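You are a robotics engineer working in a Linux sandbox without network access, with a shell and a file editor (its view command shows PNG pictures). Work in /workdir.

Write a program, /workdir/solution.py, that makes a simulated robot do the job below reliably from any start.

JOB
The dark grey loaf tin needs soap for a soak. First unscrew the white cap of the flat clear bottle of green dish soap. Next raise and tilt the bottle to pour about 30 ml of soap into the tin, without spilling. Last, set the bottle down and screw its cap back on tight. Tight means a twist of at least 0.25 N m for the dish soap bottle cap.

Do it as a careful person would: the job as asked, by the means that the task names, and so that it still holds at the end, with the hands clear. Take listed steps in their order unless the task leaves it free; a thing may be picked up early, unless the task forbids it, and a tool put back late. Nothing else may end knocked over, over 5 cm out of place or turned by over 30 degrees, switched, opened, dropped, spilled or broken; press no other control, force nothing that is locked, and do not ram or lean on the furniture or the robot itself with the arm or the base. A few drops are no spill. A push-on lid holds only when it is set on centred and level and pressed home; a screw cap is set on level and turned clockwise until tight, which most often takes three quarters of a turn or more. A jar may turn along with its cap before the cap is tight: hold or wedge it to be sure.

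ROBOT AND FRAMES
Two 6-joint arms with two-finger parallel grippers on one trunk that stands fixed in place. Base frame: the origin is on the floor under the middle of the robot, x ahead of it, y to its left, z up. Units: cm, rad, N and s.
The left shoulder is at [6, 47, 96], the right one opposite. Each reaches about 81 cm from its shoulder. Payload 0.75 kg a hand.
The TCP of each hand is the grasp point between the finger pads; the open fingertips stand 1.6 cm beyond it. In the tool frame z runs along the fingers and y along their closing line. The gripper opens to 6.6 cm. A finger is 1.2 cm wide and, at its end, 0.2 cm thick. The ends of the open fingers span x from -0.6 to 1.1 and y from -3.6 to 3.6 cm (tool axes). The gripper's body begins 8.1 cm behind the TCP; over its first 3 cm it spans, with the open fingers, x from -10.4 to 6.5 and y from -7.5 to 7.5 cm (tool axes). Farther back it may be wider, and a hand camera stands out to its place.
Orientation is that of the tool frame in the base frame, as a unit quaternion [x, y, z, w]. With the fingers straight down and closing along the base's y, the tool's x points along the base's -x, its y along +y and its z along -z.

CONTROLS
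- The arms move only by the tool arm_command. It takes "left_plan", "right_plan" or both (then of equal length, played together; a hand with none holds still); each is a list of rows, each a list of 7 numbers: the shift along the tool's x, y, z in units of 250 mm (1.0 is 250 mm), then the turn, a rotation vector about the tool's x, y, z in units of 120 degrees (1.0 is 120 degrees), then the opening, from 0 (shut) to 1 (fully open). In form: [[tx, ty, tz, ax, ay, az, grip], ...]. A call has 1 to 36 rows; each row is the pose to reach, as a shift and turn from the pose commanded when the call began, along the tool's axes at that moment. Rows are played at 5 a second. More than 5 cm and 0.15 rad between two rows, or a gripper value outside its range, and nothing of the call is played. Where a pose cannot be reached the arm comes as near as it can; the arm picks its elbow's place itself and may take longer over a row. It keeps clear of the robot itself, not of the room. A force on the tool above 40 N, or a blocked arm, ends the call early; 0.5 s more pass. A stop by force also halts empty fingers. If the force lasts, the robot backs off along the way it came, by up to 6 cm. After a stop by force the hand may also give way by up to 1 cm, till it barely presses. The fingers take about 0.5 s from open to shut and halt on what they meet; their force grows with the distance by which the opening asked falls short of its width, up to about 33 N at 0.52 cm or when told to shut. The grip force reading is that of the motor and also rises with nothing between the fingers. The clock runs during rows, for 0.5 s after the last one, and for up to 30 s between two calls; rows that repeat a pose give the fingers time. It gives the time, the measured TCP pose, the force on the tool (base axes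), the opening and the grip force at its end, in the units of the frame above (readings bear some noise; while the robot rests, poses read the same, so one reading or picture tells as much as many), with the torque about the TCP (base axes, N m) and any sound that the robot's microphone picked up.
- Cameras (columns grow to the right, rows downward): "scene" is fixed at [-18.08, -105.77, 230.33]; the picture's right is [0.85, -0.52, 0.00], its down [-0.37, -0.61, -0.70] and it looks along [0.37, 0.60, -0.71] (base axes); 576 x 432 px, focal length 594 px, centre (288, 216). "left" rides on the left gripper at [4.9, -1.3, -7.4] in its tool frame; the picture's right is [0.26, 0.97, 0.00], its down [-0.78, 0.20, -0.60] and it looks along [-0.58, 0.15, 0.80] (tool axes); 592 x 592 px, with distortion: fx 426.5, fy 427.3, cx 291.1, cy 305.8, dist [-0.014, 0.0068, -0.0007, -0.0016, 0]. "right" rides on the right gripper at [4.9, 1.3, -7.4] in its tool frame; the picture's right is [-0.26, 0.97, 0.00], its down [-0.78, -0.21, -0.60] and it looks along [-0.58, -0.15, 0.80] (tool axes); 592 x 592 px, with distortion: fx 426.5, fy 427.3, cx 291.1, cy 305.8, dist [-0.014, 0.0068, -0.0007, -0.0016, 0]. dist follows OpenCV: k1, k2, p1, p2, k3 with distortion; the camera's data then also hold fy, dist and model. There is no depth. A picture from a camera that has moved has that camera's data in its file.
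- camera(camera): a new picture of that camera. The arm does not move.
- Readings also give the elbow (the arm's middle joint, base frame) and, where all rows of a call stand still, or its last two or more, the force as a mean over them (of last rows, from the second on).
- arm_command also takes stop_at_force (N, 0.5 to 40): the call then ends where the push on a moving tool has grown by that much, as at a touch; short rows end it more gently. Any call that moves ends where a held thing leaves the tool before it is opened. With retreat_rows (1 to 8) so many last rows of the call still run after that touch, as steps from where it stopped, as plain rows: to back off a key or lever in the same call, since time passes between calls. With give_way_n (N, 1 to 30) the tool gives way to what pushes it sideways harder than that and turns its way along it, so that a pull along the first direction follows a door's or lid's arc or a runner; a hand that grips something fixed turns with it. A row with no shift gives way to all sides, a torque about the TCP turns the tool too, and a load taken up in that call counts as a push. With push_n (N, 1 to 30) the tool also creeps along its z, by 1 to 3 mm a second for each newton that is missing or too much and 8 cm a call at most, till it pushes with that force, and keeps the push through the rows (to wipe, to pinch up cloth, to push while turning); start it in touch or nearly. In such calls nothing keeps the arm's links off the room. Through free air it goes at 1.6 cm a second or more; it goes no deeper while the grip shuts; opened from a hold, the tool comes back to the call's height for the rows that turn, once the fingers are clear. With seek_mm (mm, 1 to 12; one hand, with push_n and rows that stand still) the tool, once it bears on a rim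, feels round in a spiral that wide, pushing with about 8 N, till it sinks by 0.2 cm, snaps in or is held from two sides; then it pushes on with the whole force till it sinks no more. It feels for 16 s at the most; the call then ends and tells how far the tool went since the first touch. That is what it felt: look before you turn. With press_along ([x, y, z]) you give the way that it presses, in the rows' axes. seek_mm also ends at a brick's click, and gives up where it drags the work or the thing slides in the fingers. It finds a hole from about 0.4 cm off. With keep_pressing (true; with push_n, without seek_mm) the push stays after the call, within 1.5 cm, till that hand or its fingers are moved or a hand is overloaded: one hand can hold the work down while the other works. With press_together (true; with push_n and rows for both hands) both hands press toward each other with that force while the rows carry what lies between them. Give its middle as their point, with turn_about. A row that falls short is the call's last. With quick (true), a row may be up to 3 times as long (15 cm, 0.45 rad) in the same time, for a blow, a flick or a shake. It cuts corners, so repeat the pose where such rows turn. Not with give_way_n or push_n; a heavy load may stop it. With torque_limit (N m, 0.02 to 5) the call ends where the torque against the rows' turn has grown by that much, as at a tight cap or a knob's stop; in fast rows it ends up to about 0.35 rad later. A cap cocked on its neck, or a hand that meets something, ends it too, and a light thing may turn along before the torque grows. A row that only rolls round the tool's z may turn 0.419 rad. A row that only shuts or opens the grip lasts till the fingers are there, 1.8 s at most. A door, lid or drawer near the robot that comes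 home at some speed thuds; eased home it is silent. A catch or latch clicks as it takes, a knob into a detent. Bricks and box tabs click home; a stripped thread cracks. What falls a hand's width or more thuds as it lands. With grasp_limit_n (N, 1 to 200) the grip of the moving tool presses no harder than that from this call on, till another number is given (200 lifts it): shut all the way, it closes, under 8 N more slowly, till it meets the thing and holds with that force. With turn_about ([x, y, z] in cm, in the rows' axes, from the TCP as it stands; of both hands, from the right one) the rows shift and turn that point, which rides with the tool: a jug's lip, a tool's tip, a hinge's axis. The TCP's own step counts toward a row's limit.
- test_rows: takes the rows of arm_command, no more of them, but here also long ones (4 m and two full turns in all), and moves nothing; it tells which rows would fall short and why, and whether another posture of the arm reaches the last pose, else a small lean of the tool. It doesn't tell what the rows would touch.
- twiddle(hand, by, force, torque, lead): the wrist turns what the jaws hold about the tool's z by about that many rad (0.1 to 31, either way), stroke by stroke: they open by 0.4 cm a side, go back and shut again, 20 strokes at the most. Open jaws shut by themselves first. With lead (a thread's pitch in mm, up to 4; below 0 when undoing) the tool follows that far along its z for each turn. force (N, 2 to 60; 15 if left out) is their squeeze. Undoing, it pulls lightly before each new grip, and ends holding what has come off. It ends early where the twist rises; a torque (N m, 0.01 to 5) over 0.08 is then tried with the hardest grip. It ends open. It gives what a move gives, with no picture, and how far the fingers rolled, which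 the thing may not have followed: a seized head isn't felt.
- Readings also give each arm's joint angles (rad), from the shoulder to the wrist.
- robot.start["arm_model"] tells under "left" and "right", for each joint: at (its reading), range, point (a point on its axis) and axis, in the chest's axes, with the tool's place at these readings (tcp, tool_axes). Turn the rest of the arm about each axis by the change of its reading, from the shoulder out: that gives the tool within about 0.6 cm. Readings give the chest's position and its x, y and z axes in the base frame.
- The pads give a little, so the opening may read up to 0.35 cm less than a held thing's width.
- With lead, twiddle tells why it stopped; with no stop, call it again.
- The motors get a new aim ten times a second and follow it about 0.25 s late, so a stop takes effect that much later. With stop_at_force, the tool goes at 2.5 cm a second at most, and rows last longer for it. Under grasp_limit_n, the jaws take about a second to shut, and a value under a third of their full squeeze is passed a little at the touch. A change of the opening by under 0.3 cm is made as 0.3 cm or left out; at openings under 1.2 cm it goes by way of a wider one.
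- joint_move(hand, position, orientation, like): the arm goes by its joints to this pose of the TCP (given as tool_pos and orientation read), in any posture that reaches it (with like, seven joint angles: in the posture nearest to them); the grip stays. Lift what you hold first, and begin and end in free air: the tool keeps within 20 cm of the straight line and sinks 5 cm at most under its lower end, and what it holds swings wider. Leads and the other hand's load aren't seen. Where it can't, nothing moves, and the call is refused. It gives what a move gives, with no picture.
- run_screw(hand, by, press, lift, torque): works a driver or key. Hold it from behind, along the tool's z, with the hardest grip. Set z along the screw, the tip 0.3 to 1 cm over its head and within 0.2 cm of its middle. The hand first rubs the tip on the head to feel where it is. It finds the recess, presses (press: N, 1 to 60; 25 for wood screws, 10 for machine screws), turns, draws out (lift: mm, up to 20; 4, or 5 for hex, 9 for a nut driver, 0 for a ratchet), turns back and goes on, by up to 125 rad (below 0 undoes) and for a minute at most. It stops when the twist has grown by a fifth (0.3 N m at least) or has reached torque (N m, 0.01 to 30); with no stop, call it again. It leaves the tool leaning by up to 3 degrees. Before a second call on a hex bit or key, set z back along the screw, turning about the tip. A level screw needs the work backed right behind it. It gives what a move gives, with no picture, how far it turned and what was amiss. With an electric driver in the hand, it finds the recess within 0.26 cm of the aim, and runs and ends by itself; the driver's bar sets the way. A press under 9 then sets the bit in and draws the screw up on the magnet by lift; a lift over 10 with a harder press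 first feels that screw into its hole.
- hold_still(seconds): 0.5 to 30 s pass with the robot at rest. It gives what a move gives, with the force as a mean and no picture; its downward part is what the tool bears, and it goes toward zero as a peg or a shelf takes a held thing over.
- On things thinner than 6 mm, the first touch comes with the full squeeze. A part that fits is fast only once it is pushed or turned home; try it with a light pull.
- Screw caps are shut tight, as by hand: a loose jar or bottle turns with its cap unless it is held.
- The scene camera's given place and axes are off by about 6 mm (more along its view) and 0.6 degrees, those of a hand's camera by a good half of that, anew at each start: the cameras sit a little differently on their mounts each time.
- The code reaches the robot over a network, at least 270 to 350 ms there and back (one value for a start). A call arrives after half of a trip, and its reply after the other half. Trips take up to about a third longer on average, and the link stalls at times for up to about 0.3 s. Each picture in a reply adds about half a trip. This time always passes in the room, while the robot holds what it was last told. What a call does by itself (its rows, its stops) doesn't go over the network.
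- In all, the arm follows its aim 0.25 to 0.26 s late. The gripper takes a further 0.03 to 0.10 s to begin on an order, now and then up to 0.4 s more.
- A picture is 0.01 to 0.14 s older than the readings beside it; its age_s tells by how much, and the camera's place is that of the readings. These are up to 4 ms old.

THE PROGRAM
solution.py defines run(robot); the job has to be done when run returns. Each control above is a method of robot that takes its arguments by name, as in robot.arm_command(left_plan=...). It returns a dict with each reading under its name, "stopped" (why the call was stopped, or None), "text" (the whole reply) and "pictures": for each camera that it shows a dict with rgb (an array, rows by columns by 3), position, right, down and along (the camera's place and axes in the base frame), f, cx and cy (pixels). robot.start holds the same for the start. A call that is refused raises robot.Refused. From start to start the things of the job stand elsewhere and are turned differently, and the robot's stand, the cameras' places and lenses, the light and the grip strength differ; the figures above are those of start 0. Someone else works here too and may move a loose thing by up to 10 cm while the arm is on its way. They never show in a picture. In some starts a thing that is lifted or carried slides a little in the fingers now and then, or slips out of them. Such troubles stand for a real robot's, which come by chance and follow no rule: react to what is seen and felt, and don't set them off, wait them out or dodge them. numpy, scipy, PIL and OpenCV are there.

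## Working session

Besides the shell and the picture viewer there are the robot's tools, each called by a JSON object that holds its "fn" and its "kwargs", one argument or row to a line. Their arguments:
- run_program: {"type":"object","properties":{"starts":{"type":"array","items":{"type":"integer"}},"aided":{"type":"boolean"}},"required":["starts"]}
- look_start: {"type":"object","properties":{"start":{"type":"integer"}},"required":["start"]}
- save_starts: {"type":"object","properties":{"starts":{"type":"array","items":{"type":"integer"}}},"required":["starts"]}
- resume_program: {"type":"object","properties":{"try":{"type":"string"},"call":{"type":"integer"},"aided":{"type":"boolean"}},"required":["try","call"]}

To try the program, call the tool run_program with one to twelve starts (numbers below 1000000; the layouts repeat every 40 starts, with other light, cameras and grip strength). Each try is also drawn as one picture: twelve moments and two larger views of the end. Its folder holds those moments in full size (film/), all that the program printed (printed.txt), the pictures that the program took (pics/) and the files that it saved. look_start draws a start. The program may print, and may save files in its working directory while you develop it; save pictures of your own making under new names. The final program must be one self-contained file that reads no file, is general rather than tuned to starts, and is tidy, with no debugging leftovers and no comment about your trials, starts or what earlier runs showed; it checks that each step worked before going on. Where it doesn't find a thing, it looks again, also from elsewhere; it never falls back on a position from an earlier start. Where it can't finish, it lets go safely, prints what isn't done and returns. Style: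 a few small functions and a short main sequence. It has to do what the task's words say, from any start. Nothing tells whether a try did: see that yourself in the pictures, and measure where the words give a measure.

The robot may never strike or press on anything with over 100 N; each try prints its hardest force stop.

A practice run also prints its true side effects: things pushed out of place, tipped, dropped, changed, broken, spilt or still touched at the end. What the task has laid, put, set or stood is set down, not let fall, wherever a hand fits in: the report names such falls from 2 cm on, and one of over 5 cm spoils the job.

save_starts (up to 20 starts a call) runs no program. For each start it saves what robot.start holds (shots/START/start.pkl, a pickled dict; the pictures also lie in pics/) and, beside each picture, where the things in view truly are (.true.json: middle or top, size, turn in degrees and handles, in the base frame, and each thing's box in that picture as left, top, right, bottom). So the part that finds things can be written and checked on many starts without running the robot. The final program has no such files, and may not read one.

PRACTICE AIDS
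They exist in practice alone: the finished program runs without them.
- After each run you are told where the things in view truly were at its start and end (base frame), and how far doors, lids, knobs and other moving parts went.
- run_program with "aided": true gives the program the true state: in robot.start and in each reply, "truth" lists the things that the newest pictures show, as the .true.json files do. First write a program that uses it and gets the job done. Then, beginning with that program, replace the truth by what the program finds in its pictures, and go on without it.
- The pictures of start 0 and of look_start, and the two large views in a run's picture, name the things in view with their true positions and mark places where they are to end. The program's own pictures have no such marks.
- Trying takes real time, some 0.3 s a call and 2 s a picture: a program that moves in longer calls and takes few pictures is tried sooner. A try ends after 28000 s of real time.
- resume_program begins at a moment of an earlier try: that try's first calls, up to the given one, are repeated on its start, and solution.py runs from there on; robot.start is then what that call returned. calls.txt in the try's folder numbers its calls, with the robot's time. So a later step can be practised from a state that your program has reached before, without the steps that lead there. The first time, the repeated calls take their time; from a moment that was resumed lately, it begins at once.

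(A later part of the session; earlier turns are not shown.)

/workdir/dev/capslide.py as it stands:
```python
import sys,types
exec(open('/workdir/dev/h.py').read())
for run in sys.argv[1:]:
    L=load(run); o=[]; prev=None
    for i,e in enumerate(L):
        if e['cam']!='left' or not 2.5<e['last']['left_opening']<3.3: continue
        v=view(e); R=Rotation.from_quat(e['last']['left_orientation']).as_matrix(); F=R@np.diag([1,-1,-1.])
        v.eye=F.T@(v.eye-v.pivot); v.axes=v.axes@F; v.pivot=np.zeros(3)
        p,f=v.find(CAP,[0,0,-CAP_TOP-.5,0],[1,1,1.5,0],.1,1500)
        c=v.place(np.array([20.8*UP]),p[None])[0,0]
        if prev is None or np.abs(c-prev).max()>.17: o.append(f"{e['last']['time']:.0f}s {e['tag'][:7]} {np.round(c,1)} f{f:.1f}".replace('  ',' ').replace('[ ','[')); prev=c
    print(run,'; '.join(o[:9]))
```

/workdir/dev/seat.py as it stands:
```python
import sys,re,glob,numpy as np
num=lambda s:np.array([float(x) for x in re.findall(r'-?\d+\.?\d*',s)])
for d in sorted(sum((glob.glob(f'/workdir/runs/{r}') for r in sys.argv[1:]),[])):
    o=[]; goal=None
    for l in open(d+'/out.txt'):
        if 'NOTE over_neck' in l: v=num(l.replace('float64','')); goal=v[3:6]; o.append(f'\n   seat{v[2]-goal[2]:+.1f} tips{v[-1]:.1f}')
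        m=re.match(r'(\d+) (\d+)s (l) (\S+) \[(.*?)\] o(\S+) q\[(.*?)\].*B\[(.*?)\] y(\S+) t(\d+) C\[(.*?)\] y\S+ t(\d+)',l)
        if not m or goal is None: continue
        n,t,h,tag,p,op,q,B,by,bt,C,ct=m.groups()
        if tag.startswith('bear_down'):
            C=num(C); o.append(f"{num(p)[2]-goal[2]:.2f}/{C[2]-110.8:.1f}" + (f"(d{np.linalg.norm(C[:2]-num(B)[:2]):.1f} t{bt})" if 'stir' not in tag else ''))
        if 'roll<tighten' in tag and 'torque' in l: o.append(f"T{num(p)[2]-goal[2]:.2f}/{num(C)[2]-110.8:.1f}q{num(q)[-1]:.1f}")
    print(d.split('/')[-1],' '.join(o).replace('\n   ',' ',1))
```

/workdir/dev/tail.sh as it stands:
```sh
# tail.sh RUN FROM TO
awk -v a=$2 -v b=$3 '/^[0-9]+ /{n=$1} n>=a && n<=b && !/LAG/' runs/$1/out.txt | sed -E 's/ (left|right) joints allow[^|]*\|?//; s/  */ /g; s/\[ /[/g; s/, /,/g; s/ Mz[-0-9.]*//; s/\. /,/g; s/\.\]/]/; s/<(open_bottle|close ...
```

```bash
cd /workdir && python dev/sum.py 026 | cut -c1-400; python dev/seat.py "026_*"; sh dev/tail.sh 026_start3 12 40 | sed 's/ C\[.*t[0-9]*//' | cut -c1-170; python dev/capslide.py $(cd runs; ls -d 026_*) 2>&1 | cut -c1-200
```

```text
3 647s T.83 B.23 stir0 str1 Mz B[37.0,40.8,93.8] y153 t91 C[93.6] y153 t91 | 4 NONE@PIC8; "Beginning again: the left hand doesn't see the bottle"; 4 NONE@PIC9; 4 NONE@PIC10; 4@PIC11; MISS(BOTTLE 0.59 PIC12); 4@PIC12; 4 NONE@PIC13; 4 NONE@PIC14; 4 NONE@PIC15; "Beginning again: the bottle is not to be seen"; 4 NONE@PIC16; 4 NONE@PIC17; 4@PIC18; 4 NONE@PIC19; 4 NONE@PIC20; 4 NONE@PIC21; "Beginning ag
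4 500s T.73 B.51 C.84 O.42 stir1 str6 Mz.06,.08,.04,.54,.42 B[33.3,19.6,100.7] y66 t0 C[110.8] y144 t0 | dry6 2,5,11,14,16,22,26,27,29 at[1.1 0.2] off[1.1 -0.1] shown0.9
8 476s T.75 B.52 C.75 O.43 stir7 str2 Mz.48,.56 B[30.9,18.7,100.7] y68 t0 C[110.8] y125 t0 | dry8 1,4,10,10,14,19,20,23,26,27,29 at[-0.8 0.0] off[0.7 -0.3] shown0.9
14 486s T.74 B.46 C.86 O.45 stir6 str5 Mz.12,.33,.45 B[36.2,19.3,100.7] y-116 t0 C[110.8] y-10 t0 | dry9 3,12,17,19,23,26,29 at[0.5 -0.8] off[-0.3 0.9] shown0.9
16 669s T.73 B.46 C.77 O.30 stir30 str2 Mz.46,.46 B[38.9,17.5,100.7] y66 t0 C[110.8] y108 t0 | 4@PIC17; dry9 1,6,11,10,17,21,20,22,28 at[-3.0 -0.6] off[-1.2 0.1] shown0.6; STOP 238 546s l bear_down<stir<seat_cap<close_bottle approached as far as the arm can: row 2 (row 2: joint 5 at its end (1 is at ; STOP 240 548s l bear_down<stir<seat_cap<close_bottle approached as far as the arm can: row 1 (row
18 489s T.78 B.44 C.88 O.48 stir2 str5 Mz.1,.51,.54 B[31.8,20.7,100.7] y70 t0 C[110.8] y164 t0 | dry8 4,8,15,15,21,20,24,28 at[-0.0 -0.3] off[-0.3 0.1] shown0.8
22 480s T.72 B.51 C.80 O.44 stir2 str5 Mz.08,.03,.42,.75 B[34.9,22.2,100.7] y68 t0 C[110.8] y159 t0 | dry6 7,7,14,14,21,23,26,26,32 at[-1.2 -1.2] off[1.6 0.6] shown0.9
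31 459s T.76 B.46 C.82 O.53 stir5 str3 Mz.57,.66 B[30.1,18.0,100.7] y-108 t0 C[110.8] y-107 t0 | dry8 2,7,9,13,18,20,22,26,29 at[-0.0 -0.4] off[0.0 0.4] shown0.9
35 442s T.68 B.51 C.77 O.43 stir4 str2 Mz.54,.58 B[29.7,20.3,100.7] y-109 t0 C[110.8] y-49 t0 | dry7 7,10,15,19,24,28 at[0.8 -1.1] off[1.5 0.4] shown0.9
39 468s T.75 B.47 C.76 O.53 stir6 str2 Mz.56,.73 B[37.9,19.4,100.7] y-115 t0 C[110.8] y-74 t0 | dry9 4,8,12,16,19,22,25,28 at[-1.8 -1.8] off[-2.1 -1.5] shown0.8; STOP 201 450s l go<withdraw<let_go<close_bottle  5 (left hand): the force on the tool passed its limit at 40 N (the readings
026_start14  seat+0.3 tips1.0 2.11/1.8(d0.3 t1) 2.10/1.8 2.11/1.8 2.11/1.8 2.10/1.8 1.78/1.5 1.10/0.8 T-0.32/0.1q-0.1 T-0.33/0.1q-1.6 T-0.28/0.1q-0.0
026_start16  seat+0.8 tips0.8 2.48/1.7(d1.1 t1) 2.46/1.7 2.46/1.7 2.46/1.7 2.74/1.9 2.20/1.4 2.26/1.5 2.22/1.5 
   seat+0.8 tips0.6 2.79/1.6(d1.6 t3) 2.81/1.6 2.79/1.6 2.84/1.6 2.77/1.6 2.85/1.6 2.84/1.6 2.86/1.6 2.81/1.6 2.86/1.6 
   seat+0.5 tips0.5 2.27/1.5(d0.9 t2) 2.26/1.5 2.28/1.5 2.25/1.5 2.24/1.5 2.23/1.5 2.15/1.5 2.20/1.5 
   seat+1.0 tips0.6 2.78/1.5(d0.6 t0) 2.74/1.5 2.71/1.5 2.71/1.5 2.77/1.5 2.77/1.5 1.90/0.6 1.61/0.3 T1.40/0.1q-1.9 T0.92/0.1q-0.1
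026_start18  seat+0.0 tips0.8 2.05/2.0(d0.4 t0) 1.41/1.4 0.82/0.8 T-0.36/0.1q-0.0 T-0.28/0.1q-1.7 T-0.18/0.1q-0.1
026_start22  seat+0.3 tips1.0 1.59/1.5(d0.4 t1) 1.56/1.4 1.03/0.9 T0.20/0.2q-1.6 T0.26/0.2q-1.7 T0.34/0.2q-1.3 T0.37/0.2q-0.0
026_start3 
026_start31  seat+0.3 tips1.0 2.32/2.1(d0.5 t2) 2.30/2.1 1.74/1.5 1.58/1.4 1.51/1.4 0.71/0.5 T0.06/0.1q-0.1 T0.16/0.2q-0.1
026_start35  seat+0.5 tips0.8 2.04/1.6(d0.6 t2) 1.88/1.5 1.88/1.5 1.50/1.1 0.76/0.3 T0.47/0.0q-1.9 T0.50/0.1q-0.0
026_start39  seat+0.5 tips0.9 2.96/2.5(d0.4 t0) 2.98/2.5 2.99/2.5 2.97/2.5 2.96/2.5 1.99/1.5 0.81/0.3 T0.60/0.1q-1.9 T0.76/0.1q-0.1
026_start4  seat+0.2 tips0.9 1.67/1.5(d0.3 t2) 0.83/0.6 T0.15/0.3q-0.4 T0.23/0.3q-2.0 T0.27/0.2q-1.8 T0.32/0.2q-0.8 T0.36/0.2q-0.1
026_start8  seat+0.0 tips0.5 1.68/1.4(d0.3 t1) 1.65/1.4 1.66/1.4 1.66/1.4 1.67/1.4 1.68/1.4 0.97/0.7 0.62/0.4 T0.30/0.1q-1.9 T0.23/0.1q-0.1
12 50s r go<fetch [63.61 -20.13 111.05] o6.6 F[-0,-1,6] B[67.7,-16.9,100.7] y115 t0 
13 52s r go<fetch [67.61 -17.87 110.57] o6.6 F[-16,-10,-2] B[67.7,-16.9,100.7] y115 t0 
14 53s r go<fetch [67.62 -17.9 110.98] o6.6 F[9,6,-3] B[67.7,-16.9,100.7] y115 t0 
15 55s r fingers<fetch [67.6 -17.89 111.03] o2.76 F[3,3,-0] B[67.7,-17.0,100.7] y116 t1 
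16 56s r rest<fetch [67.59 -17.89 111.05] o2.76 F[9,4,2] B[67.7,-17.0,100.8] y116 t1 
17 57s l go<overview<find_tin<choose_spot<fetch [38.03 24.58 133.94] o6.6 F[3,-3,5] B[67.7,-17.1,100.7] y116 t1 
18 PIC4 left overview<find_tin<choose_spot<fetch
 FIT TIN 0.83 [59.05 18.19 89.69 -6.93 0.28 0.16] err[0.75 -0.01 -0.31] yaw0
 NOTE choose_spot spot=[35.75 20,90,] 
19 60s r go<fetch [67.71 -18.12 111.73] o2.74 F[2,1,-10] B[67.7,-17.3,101.4] y115 t1 
20 62s r go<fetch [67.71 -18.09 112.45] o2.74 F[2,2,-10] B[67.8,-17.3,102.1] y115 t1 
21 64s r glide<fetch [61.27 -12.09 112.45] o2.74 F[18,11,-2] B[61.3,-11.4,102.1] y123 t1 
22 66s r glide<fetch [54.71 -6,112.55] o2.74 F[16,13,-3] B[54.6,-5.3,102.2] y131 t1 
23 68s r glide<fetch [48.11 0.09 112.47] o2.74 F[12,15,-3] B[48.0,0.7,102.1] y139 t1 
24 71s r glide<fetch [41.65 6.42 112.1 ] o2.74 F[-10,-14,-2] B[41.4,7.0,101.6] y146 t1 
25 72s r go<glide<fetch [38.36 9.39 112.08] o2.74 F[-8,-14,-2] B[38.0,9.9,101.6] y150 t1 
26 74s r glide<fetch [36.79 16.57 112.04] o2.74 F[-9,-19,-3] B[36.5,17.1,101.5] y154 t1 
27 76s r go<glide<fetch [35.86 20.07 112.07] o2.74 F[-10,-23,-4] B[35.5,20.6,101.5] y156 t1 
28 78s r lower<fetch [35.74 20.08 111.27] o2.74 F[7,14,9] B[35.5,20.5,100.7] y156 t1 
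29 80s r lower<fetch [35.79 20.03 111.26] o2.74 F[2,2,9] B[35.6,20.5,100.7] y156 t1 
30 87s l go<park<let_go<fetch [30,44.7 122.18] o6.6 F[10,-2,10] B[35.6,20.5,100.7] y156 t1 
31 90s l go<park<let_go<fetch [26.52 47.26 120.59] o6.6 F[9,0,9] B[35.6,20.5,100.7] y156 t1 
32 91s r rest<withdraw<let_go<fetch [35.77 19.99 111.26] o2.74 F[6,16,4] B[35.6,20.5,100.7] y156 t0 
33 92s r fingers<withdraw<let_go<fetch [35.71 20.01 111.23] o6.6 F[1,2,-2] B[35.5,20.4,100.7] y156 t0 
34 94s r go<withdraw<let_go<fetch [32.81 13.58 110.89] o6.6 F[8,19,-2] B[35.5,20.4,100.7] y156 t0 
35 96s r rest<withdraw<let_go<fetch [32.8 13.56 110.9 ] o6.6 F[0,2,0] B[35.5,20.4,100.7] y156 t0 
36 97s r fingers<withdraw<let_go<fetch [32.81 13.55 110.93] o6.6 F[-0,2,-0] B[35.5,20.4,100.7] y156 t0 
37 99s r go<withdraw<let_go<fetch [29.48 6.1 111.01] o6.6 F[6,15,-2] B[35.5,20.4,100.7] y156 t0 
38 102s l go<close_in<from_above<square_up [30.04 25.62 117.54] o6.6 F[-8,9,-11] B[35.5,20.4,100.7] y156 t0 
39 PIC5 left close_in<from_above<square_up
 FIT BOTTLE 0.62 [35.75 20.7 89.65 156.2 0.9 -1.5 ] err[0.25 0.3 -0.35] yaw0
40 109s l go<close_in<from_above<square_up [35.59 20.62 113.88] o6.6 F[-11,10,-9] B[35.5,20.4,100.7] y156 t0 
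026_start14 283s aim_mou [-0.  0.1 0.1] f0.6
026_start16 346s aim_mou [0.5 -0.  0.1] f0.7; 376s pour [0.2 -0. -0.2] f0.6; 384s pour [-0.1 -0. -0.5] f0.5; 388s pour [-0.4 -0.1 -0.8] f0.4; 393s pour [0.5 0. 0.1] f0.7; 416s pour [0.2 -0. -0.2] f0.5
026_start18 296s aim_mou [0.4 -1. -2.9] f0.4; 300s pour [0.8 -1. -2.1] f0.3; 303s pour [0.3 -1. -2.9] f0.4; 406s over_ne [-0.  0.3 0.1] f0.9
026_start22 283s aim_mou [-0.3 -0.2 0.1] f0.7; 289s aim_mou [-0.5 -0.2 -0.1] f0.7; 302s pour [-0.7 -0.2 -0.3] f0.7; 306s pour [-0.5 -0.2 -0. ] f0.7; 310s pour [-0.7 -0.2 -0.3] f0.7; 313s pour [-0.4 -0
026_start3 
026_start31 285s aim_mou [-0.1 -0.1 0.1] f0.7; 390s over_ne [-0. -0.2 -2.1] f0.3
026_start35 285s aim_mou [-0.5 -0.  0.1] f0.8; 381s over_ne [-0.3 -0.1 0.1] f0.8
026_start39 288s aim_mou [-0.5 -0.2 0.1] f0.7; 302s pour [-0.5 -0.1 0. ] f0.8
026_start4 300s aim_mou [-0.1 0.2 0.1] f0.7
026_start8 279s aim_mou [-0. -0.1 -0.1] f0.6; 287s aim_mou [0.2 -0.  0.1] f0.8; 406s over_ne [0.1 -0.1 -0.2] f0.7
```

```bash
cd /workdir && wc -l src/* && cat src/a_head.py src/b_arm.py
```

```text
   49 src/a_head.py
  186 src/b_arm.py
  185 src/c_see.py
  497 src/d_job.py
  917 total
"""Pour about 30 ml of dish soap into the loaf tin and close the bottle again.

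The right hand carries, holds and tilts the bottle; the left hand works the cap and watches.
Lengths are in cm; angles are in degrees, except for joints and turns of the cap (rad).
"""
from contextlib import suppress

import cv2
import numpy as np
from scipy import ndimage, optimize
from scipy.spatial.transform import Rotation

UP = np.array([0.0, 0.0, 1.0])
COUNTER = 90.0                       # height of the worktop
CAP_HEIGHT, CAP_TOP = 1.8, 21.7
MOUTH_HEIGHT, WAIST_HEIGHT = 21.3, 13.0
SOAP = 30.0                          # ml
FILM = 0.27                          # depth of a puddle of soap
READY = 70                           # tilt of the bottle at which no soap runs yet
POUR_REACH = 78.5                    # of the bottle's mouth from the right shoulder, with some to spare


class Failed(Exception):
    """A step didn't work."""


class Slipped(Failed):
    """A hand has lost what it held."""


def turn(axis, degrees):
    return Rotation.from_rotvec(np.asarray(axis, float) * np.radians(degrees)).as_matrix()


def ahead(heading):
    return turn(UP, heading)[:, 0]


def attitude(heading, pitch, roll=0.0):
    """Tool axes with the fingers along heading, pitch below level; at roll 0 the camera is underneath."""
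    return turn(UP, heading) @ turn([0, 1, 0], 90 + pitch) @ turn(UP, roll)


def unit(v):
    return v / (np.linalg.norm(v, axis=-1, keepdims=True) + 1e-12)


def wrap(angle, period):
    return (angle + period / 2) % period - period / 2


# ---------------------------------------------------------------- arms

class Arm:
    """One arm: its kinematics, its last readings, and moves that make up for joint friction."""
    UPPER, FORE, HAND, CRANK = 30.59, 29.99, 19.97, 0.196
    LONGEST = 0.9935                                     # stretch at which the elbow is still safely bent
    SINK = np.array([0, 0.013, 0, 0, 0, 0, 0])           # lets the stretched arm down by about a centimetre
    LAG = np.radians([[0, -0.1, 0, -0.35, 0, 0, 0],      # joint angles less those asked for, when they rise
                      [0.3, 1.9, 0, 0.45, 0, 0.5, 0]])   # and when they fall

    def __init__(self, robot, name):
        self.robot, self.name = robot, name
        self.side = 1 if name == "right" else -1
        self.shoulder = np.array([6.0, -47.0 * self.side, 96.0])
        self.lag = self.LAG.copy()
        self.limits = np.transpose(robot.start["arm_model"][name]["range"]) * 0.99
        self.limits[0, 3] = self.CRANK + 0.18
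        self.way = np.zeros(7, int)          # row of self.lag that holds for each joint
        self.grip = 1.0
        self.read(robot.start)
        self.aim = (self.pos, self.axes)

    def read(self, reply):
        self.pos = np.array(reply[self.name + "_tool_pos"])
        self.axes = Rotation.from_quat(reply[self.name + "_orientation"]).as_matrix()
        self.joints = np.array(reply[self.name + "_joint angles"])
        self.opening = reply[self.name + "_opening"]
        return reply

    def facing(self, point):
        return np.degrees(np.arctan2(point[1] - self.shoulder[1], point[0] - self.shoulder[0]))

    def distance(self, points):
        return np.linalg.norm((points - self.shoulder)[..., :2], axis=-1)

    def stretch(self, pos, axes):
        """Distance of the wrist from the shoulder as a share of the most there is."""
        return np.linalg.norm(pos - self.HAND * axes[:, 2] - self.shoulder) / (self.UPPER + self.FORE)

    def pose_of(self, q):
        pan, upper, fore = self.side * q[0], q[1] + self.CRANK, q[1] + q[3]
        axes = (Rotation.from_euler("ZY", [pan, fore])
                * Rotation.from_euler("ZYZ", [self.side * q[4], q[5], self.side * q[6]])).as_matrix()
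        out = self.UPPER * np.sin(upper) + self.FORE * np.sin(fore)
        high = self.UPPER * np.cos(upper) + self.FORE * np.cos(fore)
        return self.shoulder + [out * np.cos(pan), out * np.sin(pan), high] + self.HAND * axes[:, 2], axes

    def joints_for(self, pos, axes):
        wrist = (pos - self.HAND * axes[:, 2] - self.shoulder) / max(self.stretch(pos, axes) / self.LONGEST, 1)
        a, b, d = self.UPPER, self.FORE, np.linalg.norm(wrist)
        pan, lean = np.arctan2(wrist[1], wrist[0]), np.arccos(wrist[2] / d)
        upper = lean - np.arccos((a * a + d * d - b * b) / (2 * a * d)) - self.CRANK
        fore = lean + np.arccos((b * b + d * d - a * a) / (2 * b * d))
        m = Rotation.from_euler("ZY", [pan, fore]).as_matrix().T @ axes
        twist, bend = np.arctan2(m[1, 2], m[0, 2]), np.arccos(np.clip(m[2, 2], -1, 1))
        roll = np.arctan2(m[1, 0] - m[0, 1], m[0, 0] + m[1, 1]) - twist
        options = [np.array([self.side * pan, upper, 0, fore - upper, self.side * wrap(twist + flip, 2 * np.pi),
                             sign * bend, self.side * wrap(roll - flip, 2 * np.pi)])
                   for flip, sign in ((0, 1), (np.pi, -1))]
        return min(options, key=lambda q: abs(q[4] - self.joints[4]) + 1.5 * (q[5] * self.joints[5] < 0)
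                   + 8 * max(abs(q[4]) - 2.6, 0))

    def send(self, poses, **options):
        """Play poses as they are; returns why the arm stopped early, or None."""
        while poses:
            (pos, axes), rows = self.aim, []
            for p, r in poses[:36]:
                spin = Rotation.from_matrix(axes.T @ r).as_rotvec(degrees=True)
                if np.linalg.norm(spin) > 170:
                    break
                rows.append([*(axes.T @ (p - pos) / 25), *spin / 120, self.grip])
            reply = self.read(self.robot.arm_command(**{self.name + "_plan": np.array(rows).tolist()}, **options))
            if reply["stopped"]:
                self.aim, self.lag = (self.pos, self.axes), self.LAG.copy()
                return reply["stopped"]
            if "out of reach" in reply["text"]:      # the pose that the rows count from is no longer known
                self.aim, self.lag = (self.pos, self.axes), self.LAG.copy()
                with suppress(self.robot.Refused):
                    self.read(self.robot.joint_move(hand=self.name, position=self.pos.tolist(),
                                                    orientation=reply[self.name + "_orientation"],
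                                                    like=self.joints_for(*self.aim).tolist()))
                return "out of reach"
            self.aim, poses = poses[len(rows) - 1], poses[len(rows):]
        return None

    def drive(self, goal, step=4.0):
        """Go by the joints, asking for as much more as friction will hold each of them back."""
        for _ in range(4):
            self.way = np.where(np.abs(goal - self.joints) > 0.0015, goal < self.joints, self.way)
            first, end = np.clip([self.joints, goal] - self.lag[self.way, range(7)], *self.limits)
            length = np.linalg.norm(self.pose_of(end)[0] - self.pose_of(first)[0])
            count = int(1.6 * max(length / step, np.abs(end - first).max() / 0.13)) + 2
            poses = [self.aim]
            for share in 0.5 - 0.5 * np.cos(np.linspace(0, np.pi, count + 1)[1:]):
                poses += between(poses[-1], self.pose_of(first + share * (end - first)))
            stopped = self.send(poses[1:])
            if not stopped:
                return end
            if "left the tool" in stopped:
                raise Slipped(f"the {self.name} hand lost what it held")
            if "force" in stopped and self.stretch(self.pos, self.axes) < 0.91:
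                break                                # only a stretched arm reads its friction as such a force
            step /= 2
        raise Failed(f"the {self.name} arm was stopped: {stopped}")

    def go(self, pos, axes=None, within=0.6, step=4.0):
        """Move through free air, and again while the readings are too far off; lean outward if the reach needs it."""
        axes = self.axes if axes is None else axes
        outward = unit(np.cross(axes[:, 2], pos - self.shoulder))
        goals = [np.clip(self.joints_for(pos, turn(outward, lean) @ axes), *self.limits) for lean in range(9)]
        goal = min(goals, key=lambda q: round(np.linalg.norm(self.pose_of(q)[0] - pos), 1))
        if np.linalg.norm(self.pose_of(goal)[0] - pos) > within:
            raise Failed(f"the {self.name} arm can't reach {np.round(pos)}")
        for _ in range(4):
            for_real = np.abs(goal - self.joints) > 0.0015
            asked = self.drive(goal, step)
            for j in (0, 1, 3, 5):
                if for_real[j]:
                    self.lag[self.way[j], j] = np.clip(self.joints[j] - asked[j], -0.1, 0.1)
            if np.linalg.norm(self.pos - self.pose_of(goal)[0]) < within:
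                break

    def rest(self, press=0.0):
        """Take the strain off the joints, which would creep under it; bear down from the shoulder instead."""
        lag = self.LAG + np.clip(self.lag - self.LAG, -0.01, 0.01)
        easy = self.joints - lag.mean(axis=0) + press * self.SINK
        self.send(between(self.aim, self.pose_of(np.clip(easy, *self.limits))))

    def bear_down(self, poses, **options):
        """Play poses while the tool creeps along its fingers to keep a light push."""
        height = self.pos[2]
        stopped = self.send(poses, push_n=2, **options)
        if not stopped:
            self.aim = (self.aim[0] + (self.pos[2] - height) * UP, self.aim[1])
        return stopped

    def glide(self, pos, axes):
        """Carry something along the straight line."""
        for pose in between((self.pos, self.axes), (pos, axes))[1:-1:2]:
            self.drive(self.joints_for(*pose), step=2.5)
        self.go(pos, axes, step=2.5)

    def roll(self, angle, rise=0.0, rate=0.35, **options):
        """Turn the wrist about the fingers (rad, clockwise seen from the wrist)."""
        pos, axes = self.aim
        return self.send([(pos + rise * s * UP, axes @ turn(UP, np.degrees(angle * s)))
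                          for s in np.linspace(0, 1, int(abs(angle) / rate) + 2)[1:]], **options)

    def fingers(self, grip):
        self.grip = grip
        self.send([self.aim] * 2)
        return self.opening

    def lower(self, pos, axes):
        """Sink to pos, and on until what the hand holds bears on something."""
        asked = self.drive(self.joints_for(pos, axes), step=0.6)
        for count in range(8):
            height = self.pos[2]
            stopped = self.send([self.pose_of(asked + (count + share / 3) * self.SINK) for share in (1, 2, 3)])
            if stopped or height - self.pos[2] < 0.3:
                return
        raise Failed(f"what the {self.name} hand holds found no footing")

    def withdraw(self, distance):
        """Open the fingers and draw them straight back."""
        self.rest()
        self.fingers(1)
        self.go(self.pos - distance * self.axes[:, 2], within=2.5, step=2)

    def stir(self, radius):
        """Lead the fingertips round a small circle from the wrist, which has the least friction, bearing down."""
        pos, axes = self.aim
        leans = [turn(ahead(way), np.degrees(radius / self.HAND)) @ axes for way in range(0, 361, 36)]
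        self.bear_down([(pos + self.HAND * (lean - axes)[:, 2], lean) for lean in leans + [axes]])

    def look(self):
        return View(self.robot.camera(camera=self.name)["pictures"][self.name], self)


def between(start, end):
    """Poses on the straight way to end, each within a row's reach of the one before."""
    shift, spin = end[0] - start[0], Rotation.from_matrix(end[1] @ start[1].T)
    count = int(max(np.linalg.norm(shift) / 4.8, spin.magnitude() / 0.145)) + 1
    return [(start[0] + shift * s, (spin ** s).as_matrix() @ start[1]) for s in np.arange(1, count + 1) / count]
```

```bash
cd /workdir && cat src/c_see.py
```

```text
# ---------------------------------------------------------------- shapes

def rings(sections, power=2.0, count=48):
    """Level superellipses, one for each (height, half length, half width)."""
    height, a, b = np.array(sections, float).T[:, :, None]
    t = np.linspace(0, 2 * np.pi, count, endpoint=False)
    radius = (np.abs(np.cos(t)) ** power + np.abs(np.sin(t)) ** power) ** (-1 / power)
    return np.stack(np.broadcast_arrays(a * radius * np.cos(t), b * radius * np.sin(t), height), axis=-1)


def along_loop(points):
    return np.roll(points, -1, axis=-2) - np.roll(points, 1, axis=-2)


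def skin(sections, power=2.0, spacing=0.25):
    """Points and normals of a smooth surface through the sections."""
    sections = np.array(sections, float)
    run = np.r_[0, np.cumsum(np.linalg.norm(np.diff(sections[:, :2], axis=0), axis=1))]
    points = rings(np.transpose([np.interp(np.arange(0, run[-1], spacing), run, c) for c in sections.T]), power)
    return points, unit(np.cross(along_loop(points), np.gradient(points, axis=0)))


def oblong(height, a, b, corner):
    """A level rectangle with round corners, as evenly spaced points."""
    t = np.linspace(0, 2 * np.pi, 41) + 1e-3
    way = np.c_[np.cos(t), np.sin(t)]
    line = np.sign(way) * [a - corner, b - corner] + corner * way
    run = np.r_[0, np.cumsum(np.linalg.norm(np.diff(line, axis=0), axis=1))]
    return np.c_[np.transpose([np.interp(np.arange(0, run[-1], 0.8), run, c) for c in line.T]),
                 np.full(len(np.arange(0, run[-1], 0.8)), height)]


def label(low, high, half, side):
    """The border of a label on one of the bottle's flat sides."""
    x, z, _ = rings([(0, half, (high - low) / 2)], 4)[0].T
    z = z + (low + high) / 2
    a, b = (np.interp(z, *np.transpose(BODY)[[0, k]]) for k in (1, 2))
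    return np.c_[x, side * b * (1 - np.abs(x / a) ** 2.6) ** (1 / 2.6), z]


class Shape:
    """Smooth surfaces and closed lines, about a point on the worktop."""

    def __init__(self, skins=(), loops=(), hidden=None):
        self.skins, self.loops, self.hidden = skins, loops, hidden

    def outline(self, eye):
        """Points of the edges that show from eye, and the way that they run."""
        parts = [(loop, along_loop(loop)) for loop in self.loops]
        for points, normals in self.skins:
            front = np.sum(normals * (points - eye), axis=-1) < 0
            rim = front & ~ndimage.minimum_filter(front, footprint=[[0, 1, 0], [1, 1, 1], [0, 1, 0]], mode="nearest")
            parts.append((points[rim], np.cross(normals[rim], points[rim] - eye)))
        points, ways = (np.concatenate(column) for column in zip(*parts))
        shown = ~self.hidden(points, eye) if self.hidden else np.ones(len(points), bool)
        return points[shown], ways[shown]


def crossing(points, eye, height):
    """Where the sight lines to the points pass through a height."""
    return (eye + (points - eye) * ((eye[2] - height) / (eye[2] - points[..., 2:])))[..., :2]


def behind_rim(points, eye):
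    return (points[..., 2] < 6) & np.any(np.abs(crossing(points, eye, 6.7)) > [11.6, 5.6], axis=-1)


def behind_cap(points, eye):
    return (points[:, 2] < 19.5) & (np.min([np.linalg.norm(crossing(points, eye, h), axis=1) for h in (20, 21.6)], 0) < 1.5)


BODY = [(0, 3.0, 1.5), (0.05, 3.4, 1.85), (0.4, 3.7, 2.1), (3, 3.92, 2.25), (4.5, 3.95, 2.25), (8, 3.75, 2.2),
        (10, 3.5, 2.1), (12.5, 3.33, 2.0), (14, 3.55, 2.1), (15.5, 3.8, 2.2), (16.5, 3.6, 2.15), (17.5, 3.1, 2.1),
        (18.3, 2.4, 1.9), (18.9, 1.3, 1.3)]
CAP_SKIN = skin([(h, r, r) for h, r in ((19.9, 1.3), (19.9, 1.58), (20.3, 1.58), (20.4, 1.48), (21.55, 1.46),
                                        (21.7, 1.3), (21.7, 1.0))], spacing=0.1)
CAP_RIM = rings([(21.62, 1.42, 1.42)])[0]
CAP = Shape([CAP_SKIN], [CAP_RIM])
BOTTLE = Shape([CAP_SKIN, skin(BODY, 2.6, 0.4)], [CAP_RIM, label(1.7, 13, 3.0, -1), label(2.7, 10.6, 2.6, 1)], behind_cap)
OPEN = Shape([skin(BODY, 2.6, 0.4)], list(rings([(21.3, 1.27, 1.27), (21.3, 1.05, 1.05)])))
TIN = Shape([], [oblong(6.65, 12.5, 6.5, 1.6), oblong(6.65, 11.7, 5.7, 0.9), oblong(0.3, 10.5, 4.5, 0.5)], behind_rim)
FLOOR = np.mgrid[-10.4:10.5:0.2, -4.4:4.5:0.2, 0.4:1].T[0]
INSIDE = np.mgrid[-8.5:8.6:0.5, -2.5:2.6:0.5, 0:1].reshape(3, -1).T       # where the soap may land
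PINCHES = np.array([[x, y, 0] for x in (-7, -3.5, 0, 3.5, 7) for y in (-6.1, 6.1)]
                   + [[-12.1, 0, 90], [12.1, 0, 90]])                     # places on the rim, and the way that it runs


# ---------------------------------------------------------------- pictures

LEFT_CAMERA = np.array([4.9, -1.3, -7.4])
PAST_FINGERS = turn([0, 1, 0], 11) @ turn(UP, 15)        # tool axes for which z shows in the picture's free strip


class View:
    """A picture of a hand's camera, with its edges and the part that the fingers leave free."""
    FINGER = np.array([[-0.8, -0.1, 1.8], [1.3, -0.1, 1.8], [-2.2, 0, -5], [-2.2, 3.2, -5], [2.9, 3.2, -5]])

    def __init__(self, picture, arm):
        self.lens = np.array([[picture["f"], 0, picture["cx"]], [0, picture.get("fy", picture["f"]), picture["cy"]],
                              [0, 0, 1]])
        self.rgb = cv2.undistort(np.asarray(picture["rgb"], np.uint8), self.lens,
                                 np.array(picture.get("dist", [0] * 5), float)).astype(np.float32)
        self.eye, self.pivot = np.array(picture["position"]), arm.pos
        self.axes = np.array([picture["right"], picture["down"], picture["along"]])
        self.free = np.zeros(self.rgb.shape[:2], np.uint8)
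        self.free[4:-4, 4:-4] = 1
        for side in (1, -1):
            self.hide((self.FINGER + [0, arm.opening / 2, 0]) * [1, side, 1] @ arm.axes.T + arm.pos)
        smooth = np.sqrt(cv2.GaussianBlur(self.rgb, (0, 0), 0.8) + 8)
        gradient = cv2.Sobel(smooth, -1, 1, 0) + 1j * cv2.Sobel(smooth, -1, 0, 1)
        power = np.sum(np.abs(gradient) ** 2, axis=2)
        self.edges = np.sum(gradient ** 2, axis=2) / (power + 3)

    def pixels(self, points):
        """Places in the picture as column + i row."""
        q = (points - self.eye) @ (self.lens @ self.axes).T
        return (q[..., 0] + 1j * q[..., 1]) / np.maximum(q[..., 2], 0.5)

    def hide(self, points):
        at = self.pixels(points)
        cv2.fillConvexPoly(self.free, cv2.convexHull(np.c_[at.real, at.imag].astype(np.int32)), 0)

    def sample(self, image, at):
        rows, columns = image.shape[:2]
        return image[np.clip(at.imag + 0.5, 0, rows - 1).astype(int), np.clip(at.real + 0.5, 0, columns - 1).astype(int)]

    def place(self, points, poses):
        """Where the camera takes the points to be; a pose is x, y, z, yaw and the camera's own lean."""
        lean = Rotation.from_rotvec(poses[:, 4:] @ np.eye(2, 3), degrees=True).as_matrix()
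        spin = Rotation.from_rotvec(poses[:, 3:4] * UP, degrees=True).as_matrix()
        shift = np.einsum("mij,mj->mi", lean, poses[:, :3] - self.pivot) + self.pivot
        return points @ np.swapaxes(lean @ spin, 1, 2) + shift[:, None]

    def trace(self, shape, pose, poses):
        points, ways = shape.outline(turn(UP, -pose[3]) @ (self.eye - pose[:3]))
        at = self.pixels(self.place(points, poses))
        way = self.pixels(self.place(points + 0.1 * unit(ways), poses)) - at
        return at, way / (np.abs(way) + 1e-9)

    def match(self, shape, pose, poses, blur):
        """For each pose, how well the picture's edges follow the outline, and what share of it is in view."""
        field, scores = ndimage.gaussian_filter(self.edges * self.free, blur) * self.free, []
        for part in np.array_split(poses, len(poses) // 500 + 1):
            at, way = self.trace(shape, pose, part)
            scores.append([-(self.sample(field, at) * np.conj(way) ** 2).real.mean(axis=1),
                           self.sample(self.free, at).mean(axis=1)])
        return np.hstack(scores)

    def caps(self, middle, reach):
        """The places within reach of middle over which something looks like a white cap, best first."""
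        middle = np.r_[middle[:2], COUNTER, 0, 0, 0]
        grid = middle + np.mgrid[-reach:reach:0.25, -reach:reach:0.25].T @ np.eye(2, 6)
        poses, pale = grid.reshape(-1, 6), self.rgb.min(axis=2)
        top = self.pixels(self.place(rings([(CAP_TOP, 0.8, 0.8)], count=8)[0], poses))
        white = np.minimum(self.sample(pale, top).min(axis=1) / np.percentile(pale, 99), 1)
        score = (self.match(CAP, middle, poses, 2)[0] * white ** 2).reshape(grid.shape[:2])
        peaks = score == ndimage.maximum_filter(score, 15)
        return grid[peaks][np.argsort(-score[peaks]), :3]

    def find(self, shape, guess, span, coarse=0.5, count=4000, pin=None):
        """The pose within span of guess (x, y, z, yaw) at which the shape's edges fit best, and how well.

        With pin, the search begins with poses that show the shape's axis at that height where guess does.
        """
        rng = np.random.default_rng(0)
        guess, span = np.r_[guess, 0, 0], np.r_[span, 8, 8]
        poses, best = guess + span * rng.uniform(-1, 1, (count, 6)) * [1, 1, 0.5, 1, 0.7, 0.7], guess
        if pin:
            seems = self.place(np.array([pin * UP]), poses)[:, 0]
            poses[:, :2] += crossing(guess[:3] + pin * UP, self.eye, seems[:, 2:]) - seems[:, :2]
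        widest = coarse * self.lens[0, 0] / np.linalg.norm(guess[:3] + 15 * UP - self.eye)
        for blur in np.geomspace(max(widest, 1.5), 0.6, 12):
            fits, seen = self.match(shape, best, poses, blur)
            off = ((poses - guess) / (span + 1e-6)) ** 2
            cost = 0.03 * off[:, [2, 4, 5]].sum(axis=1) + (off.max(axis=1) > 1) - fits / (seen + 0.3)
            order = np.argsort(cost)[:40]
            best, fit = poses[order[0]], fits[order[0]] / max(seen[order[0]], 0.4)
            at, way = self.trace(shape, best, best + 0.02 * np.r_[np.zeros((1, 6)), np.diag(span)])
            slope = (((at[1:] - at[0]) * np.conj(way[0])).imag / (0.02 * blur))[:, self.sample(self.free, at[0]) > 0]
            spread = np.linalg.inv(slope @ slope.T / max(slope.shape[1], 1) + 12 * np.eye(6))
            steps = rng.multivariate_normal(np.zeros(6), 0.3 * spread, (24, 40)) * span
            poses = np.r_[poses[order], (poses[order] + steps).reshape(-1, 6)]
        return best, fit
```

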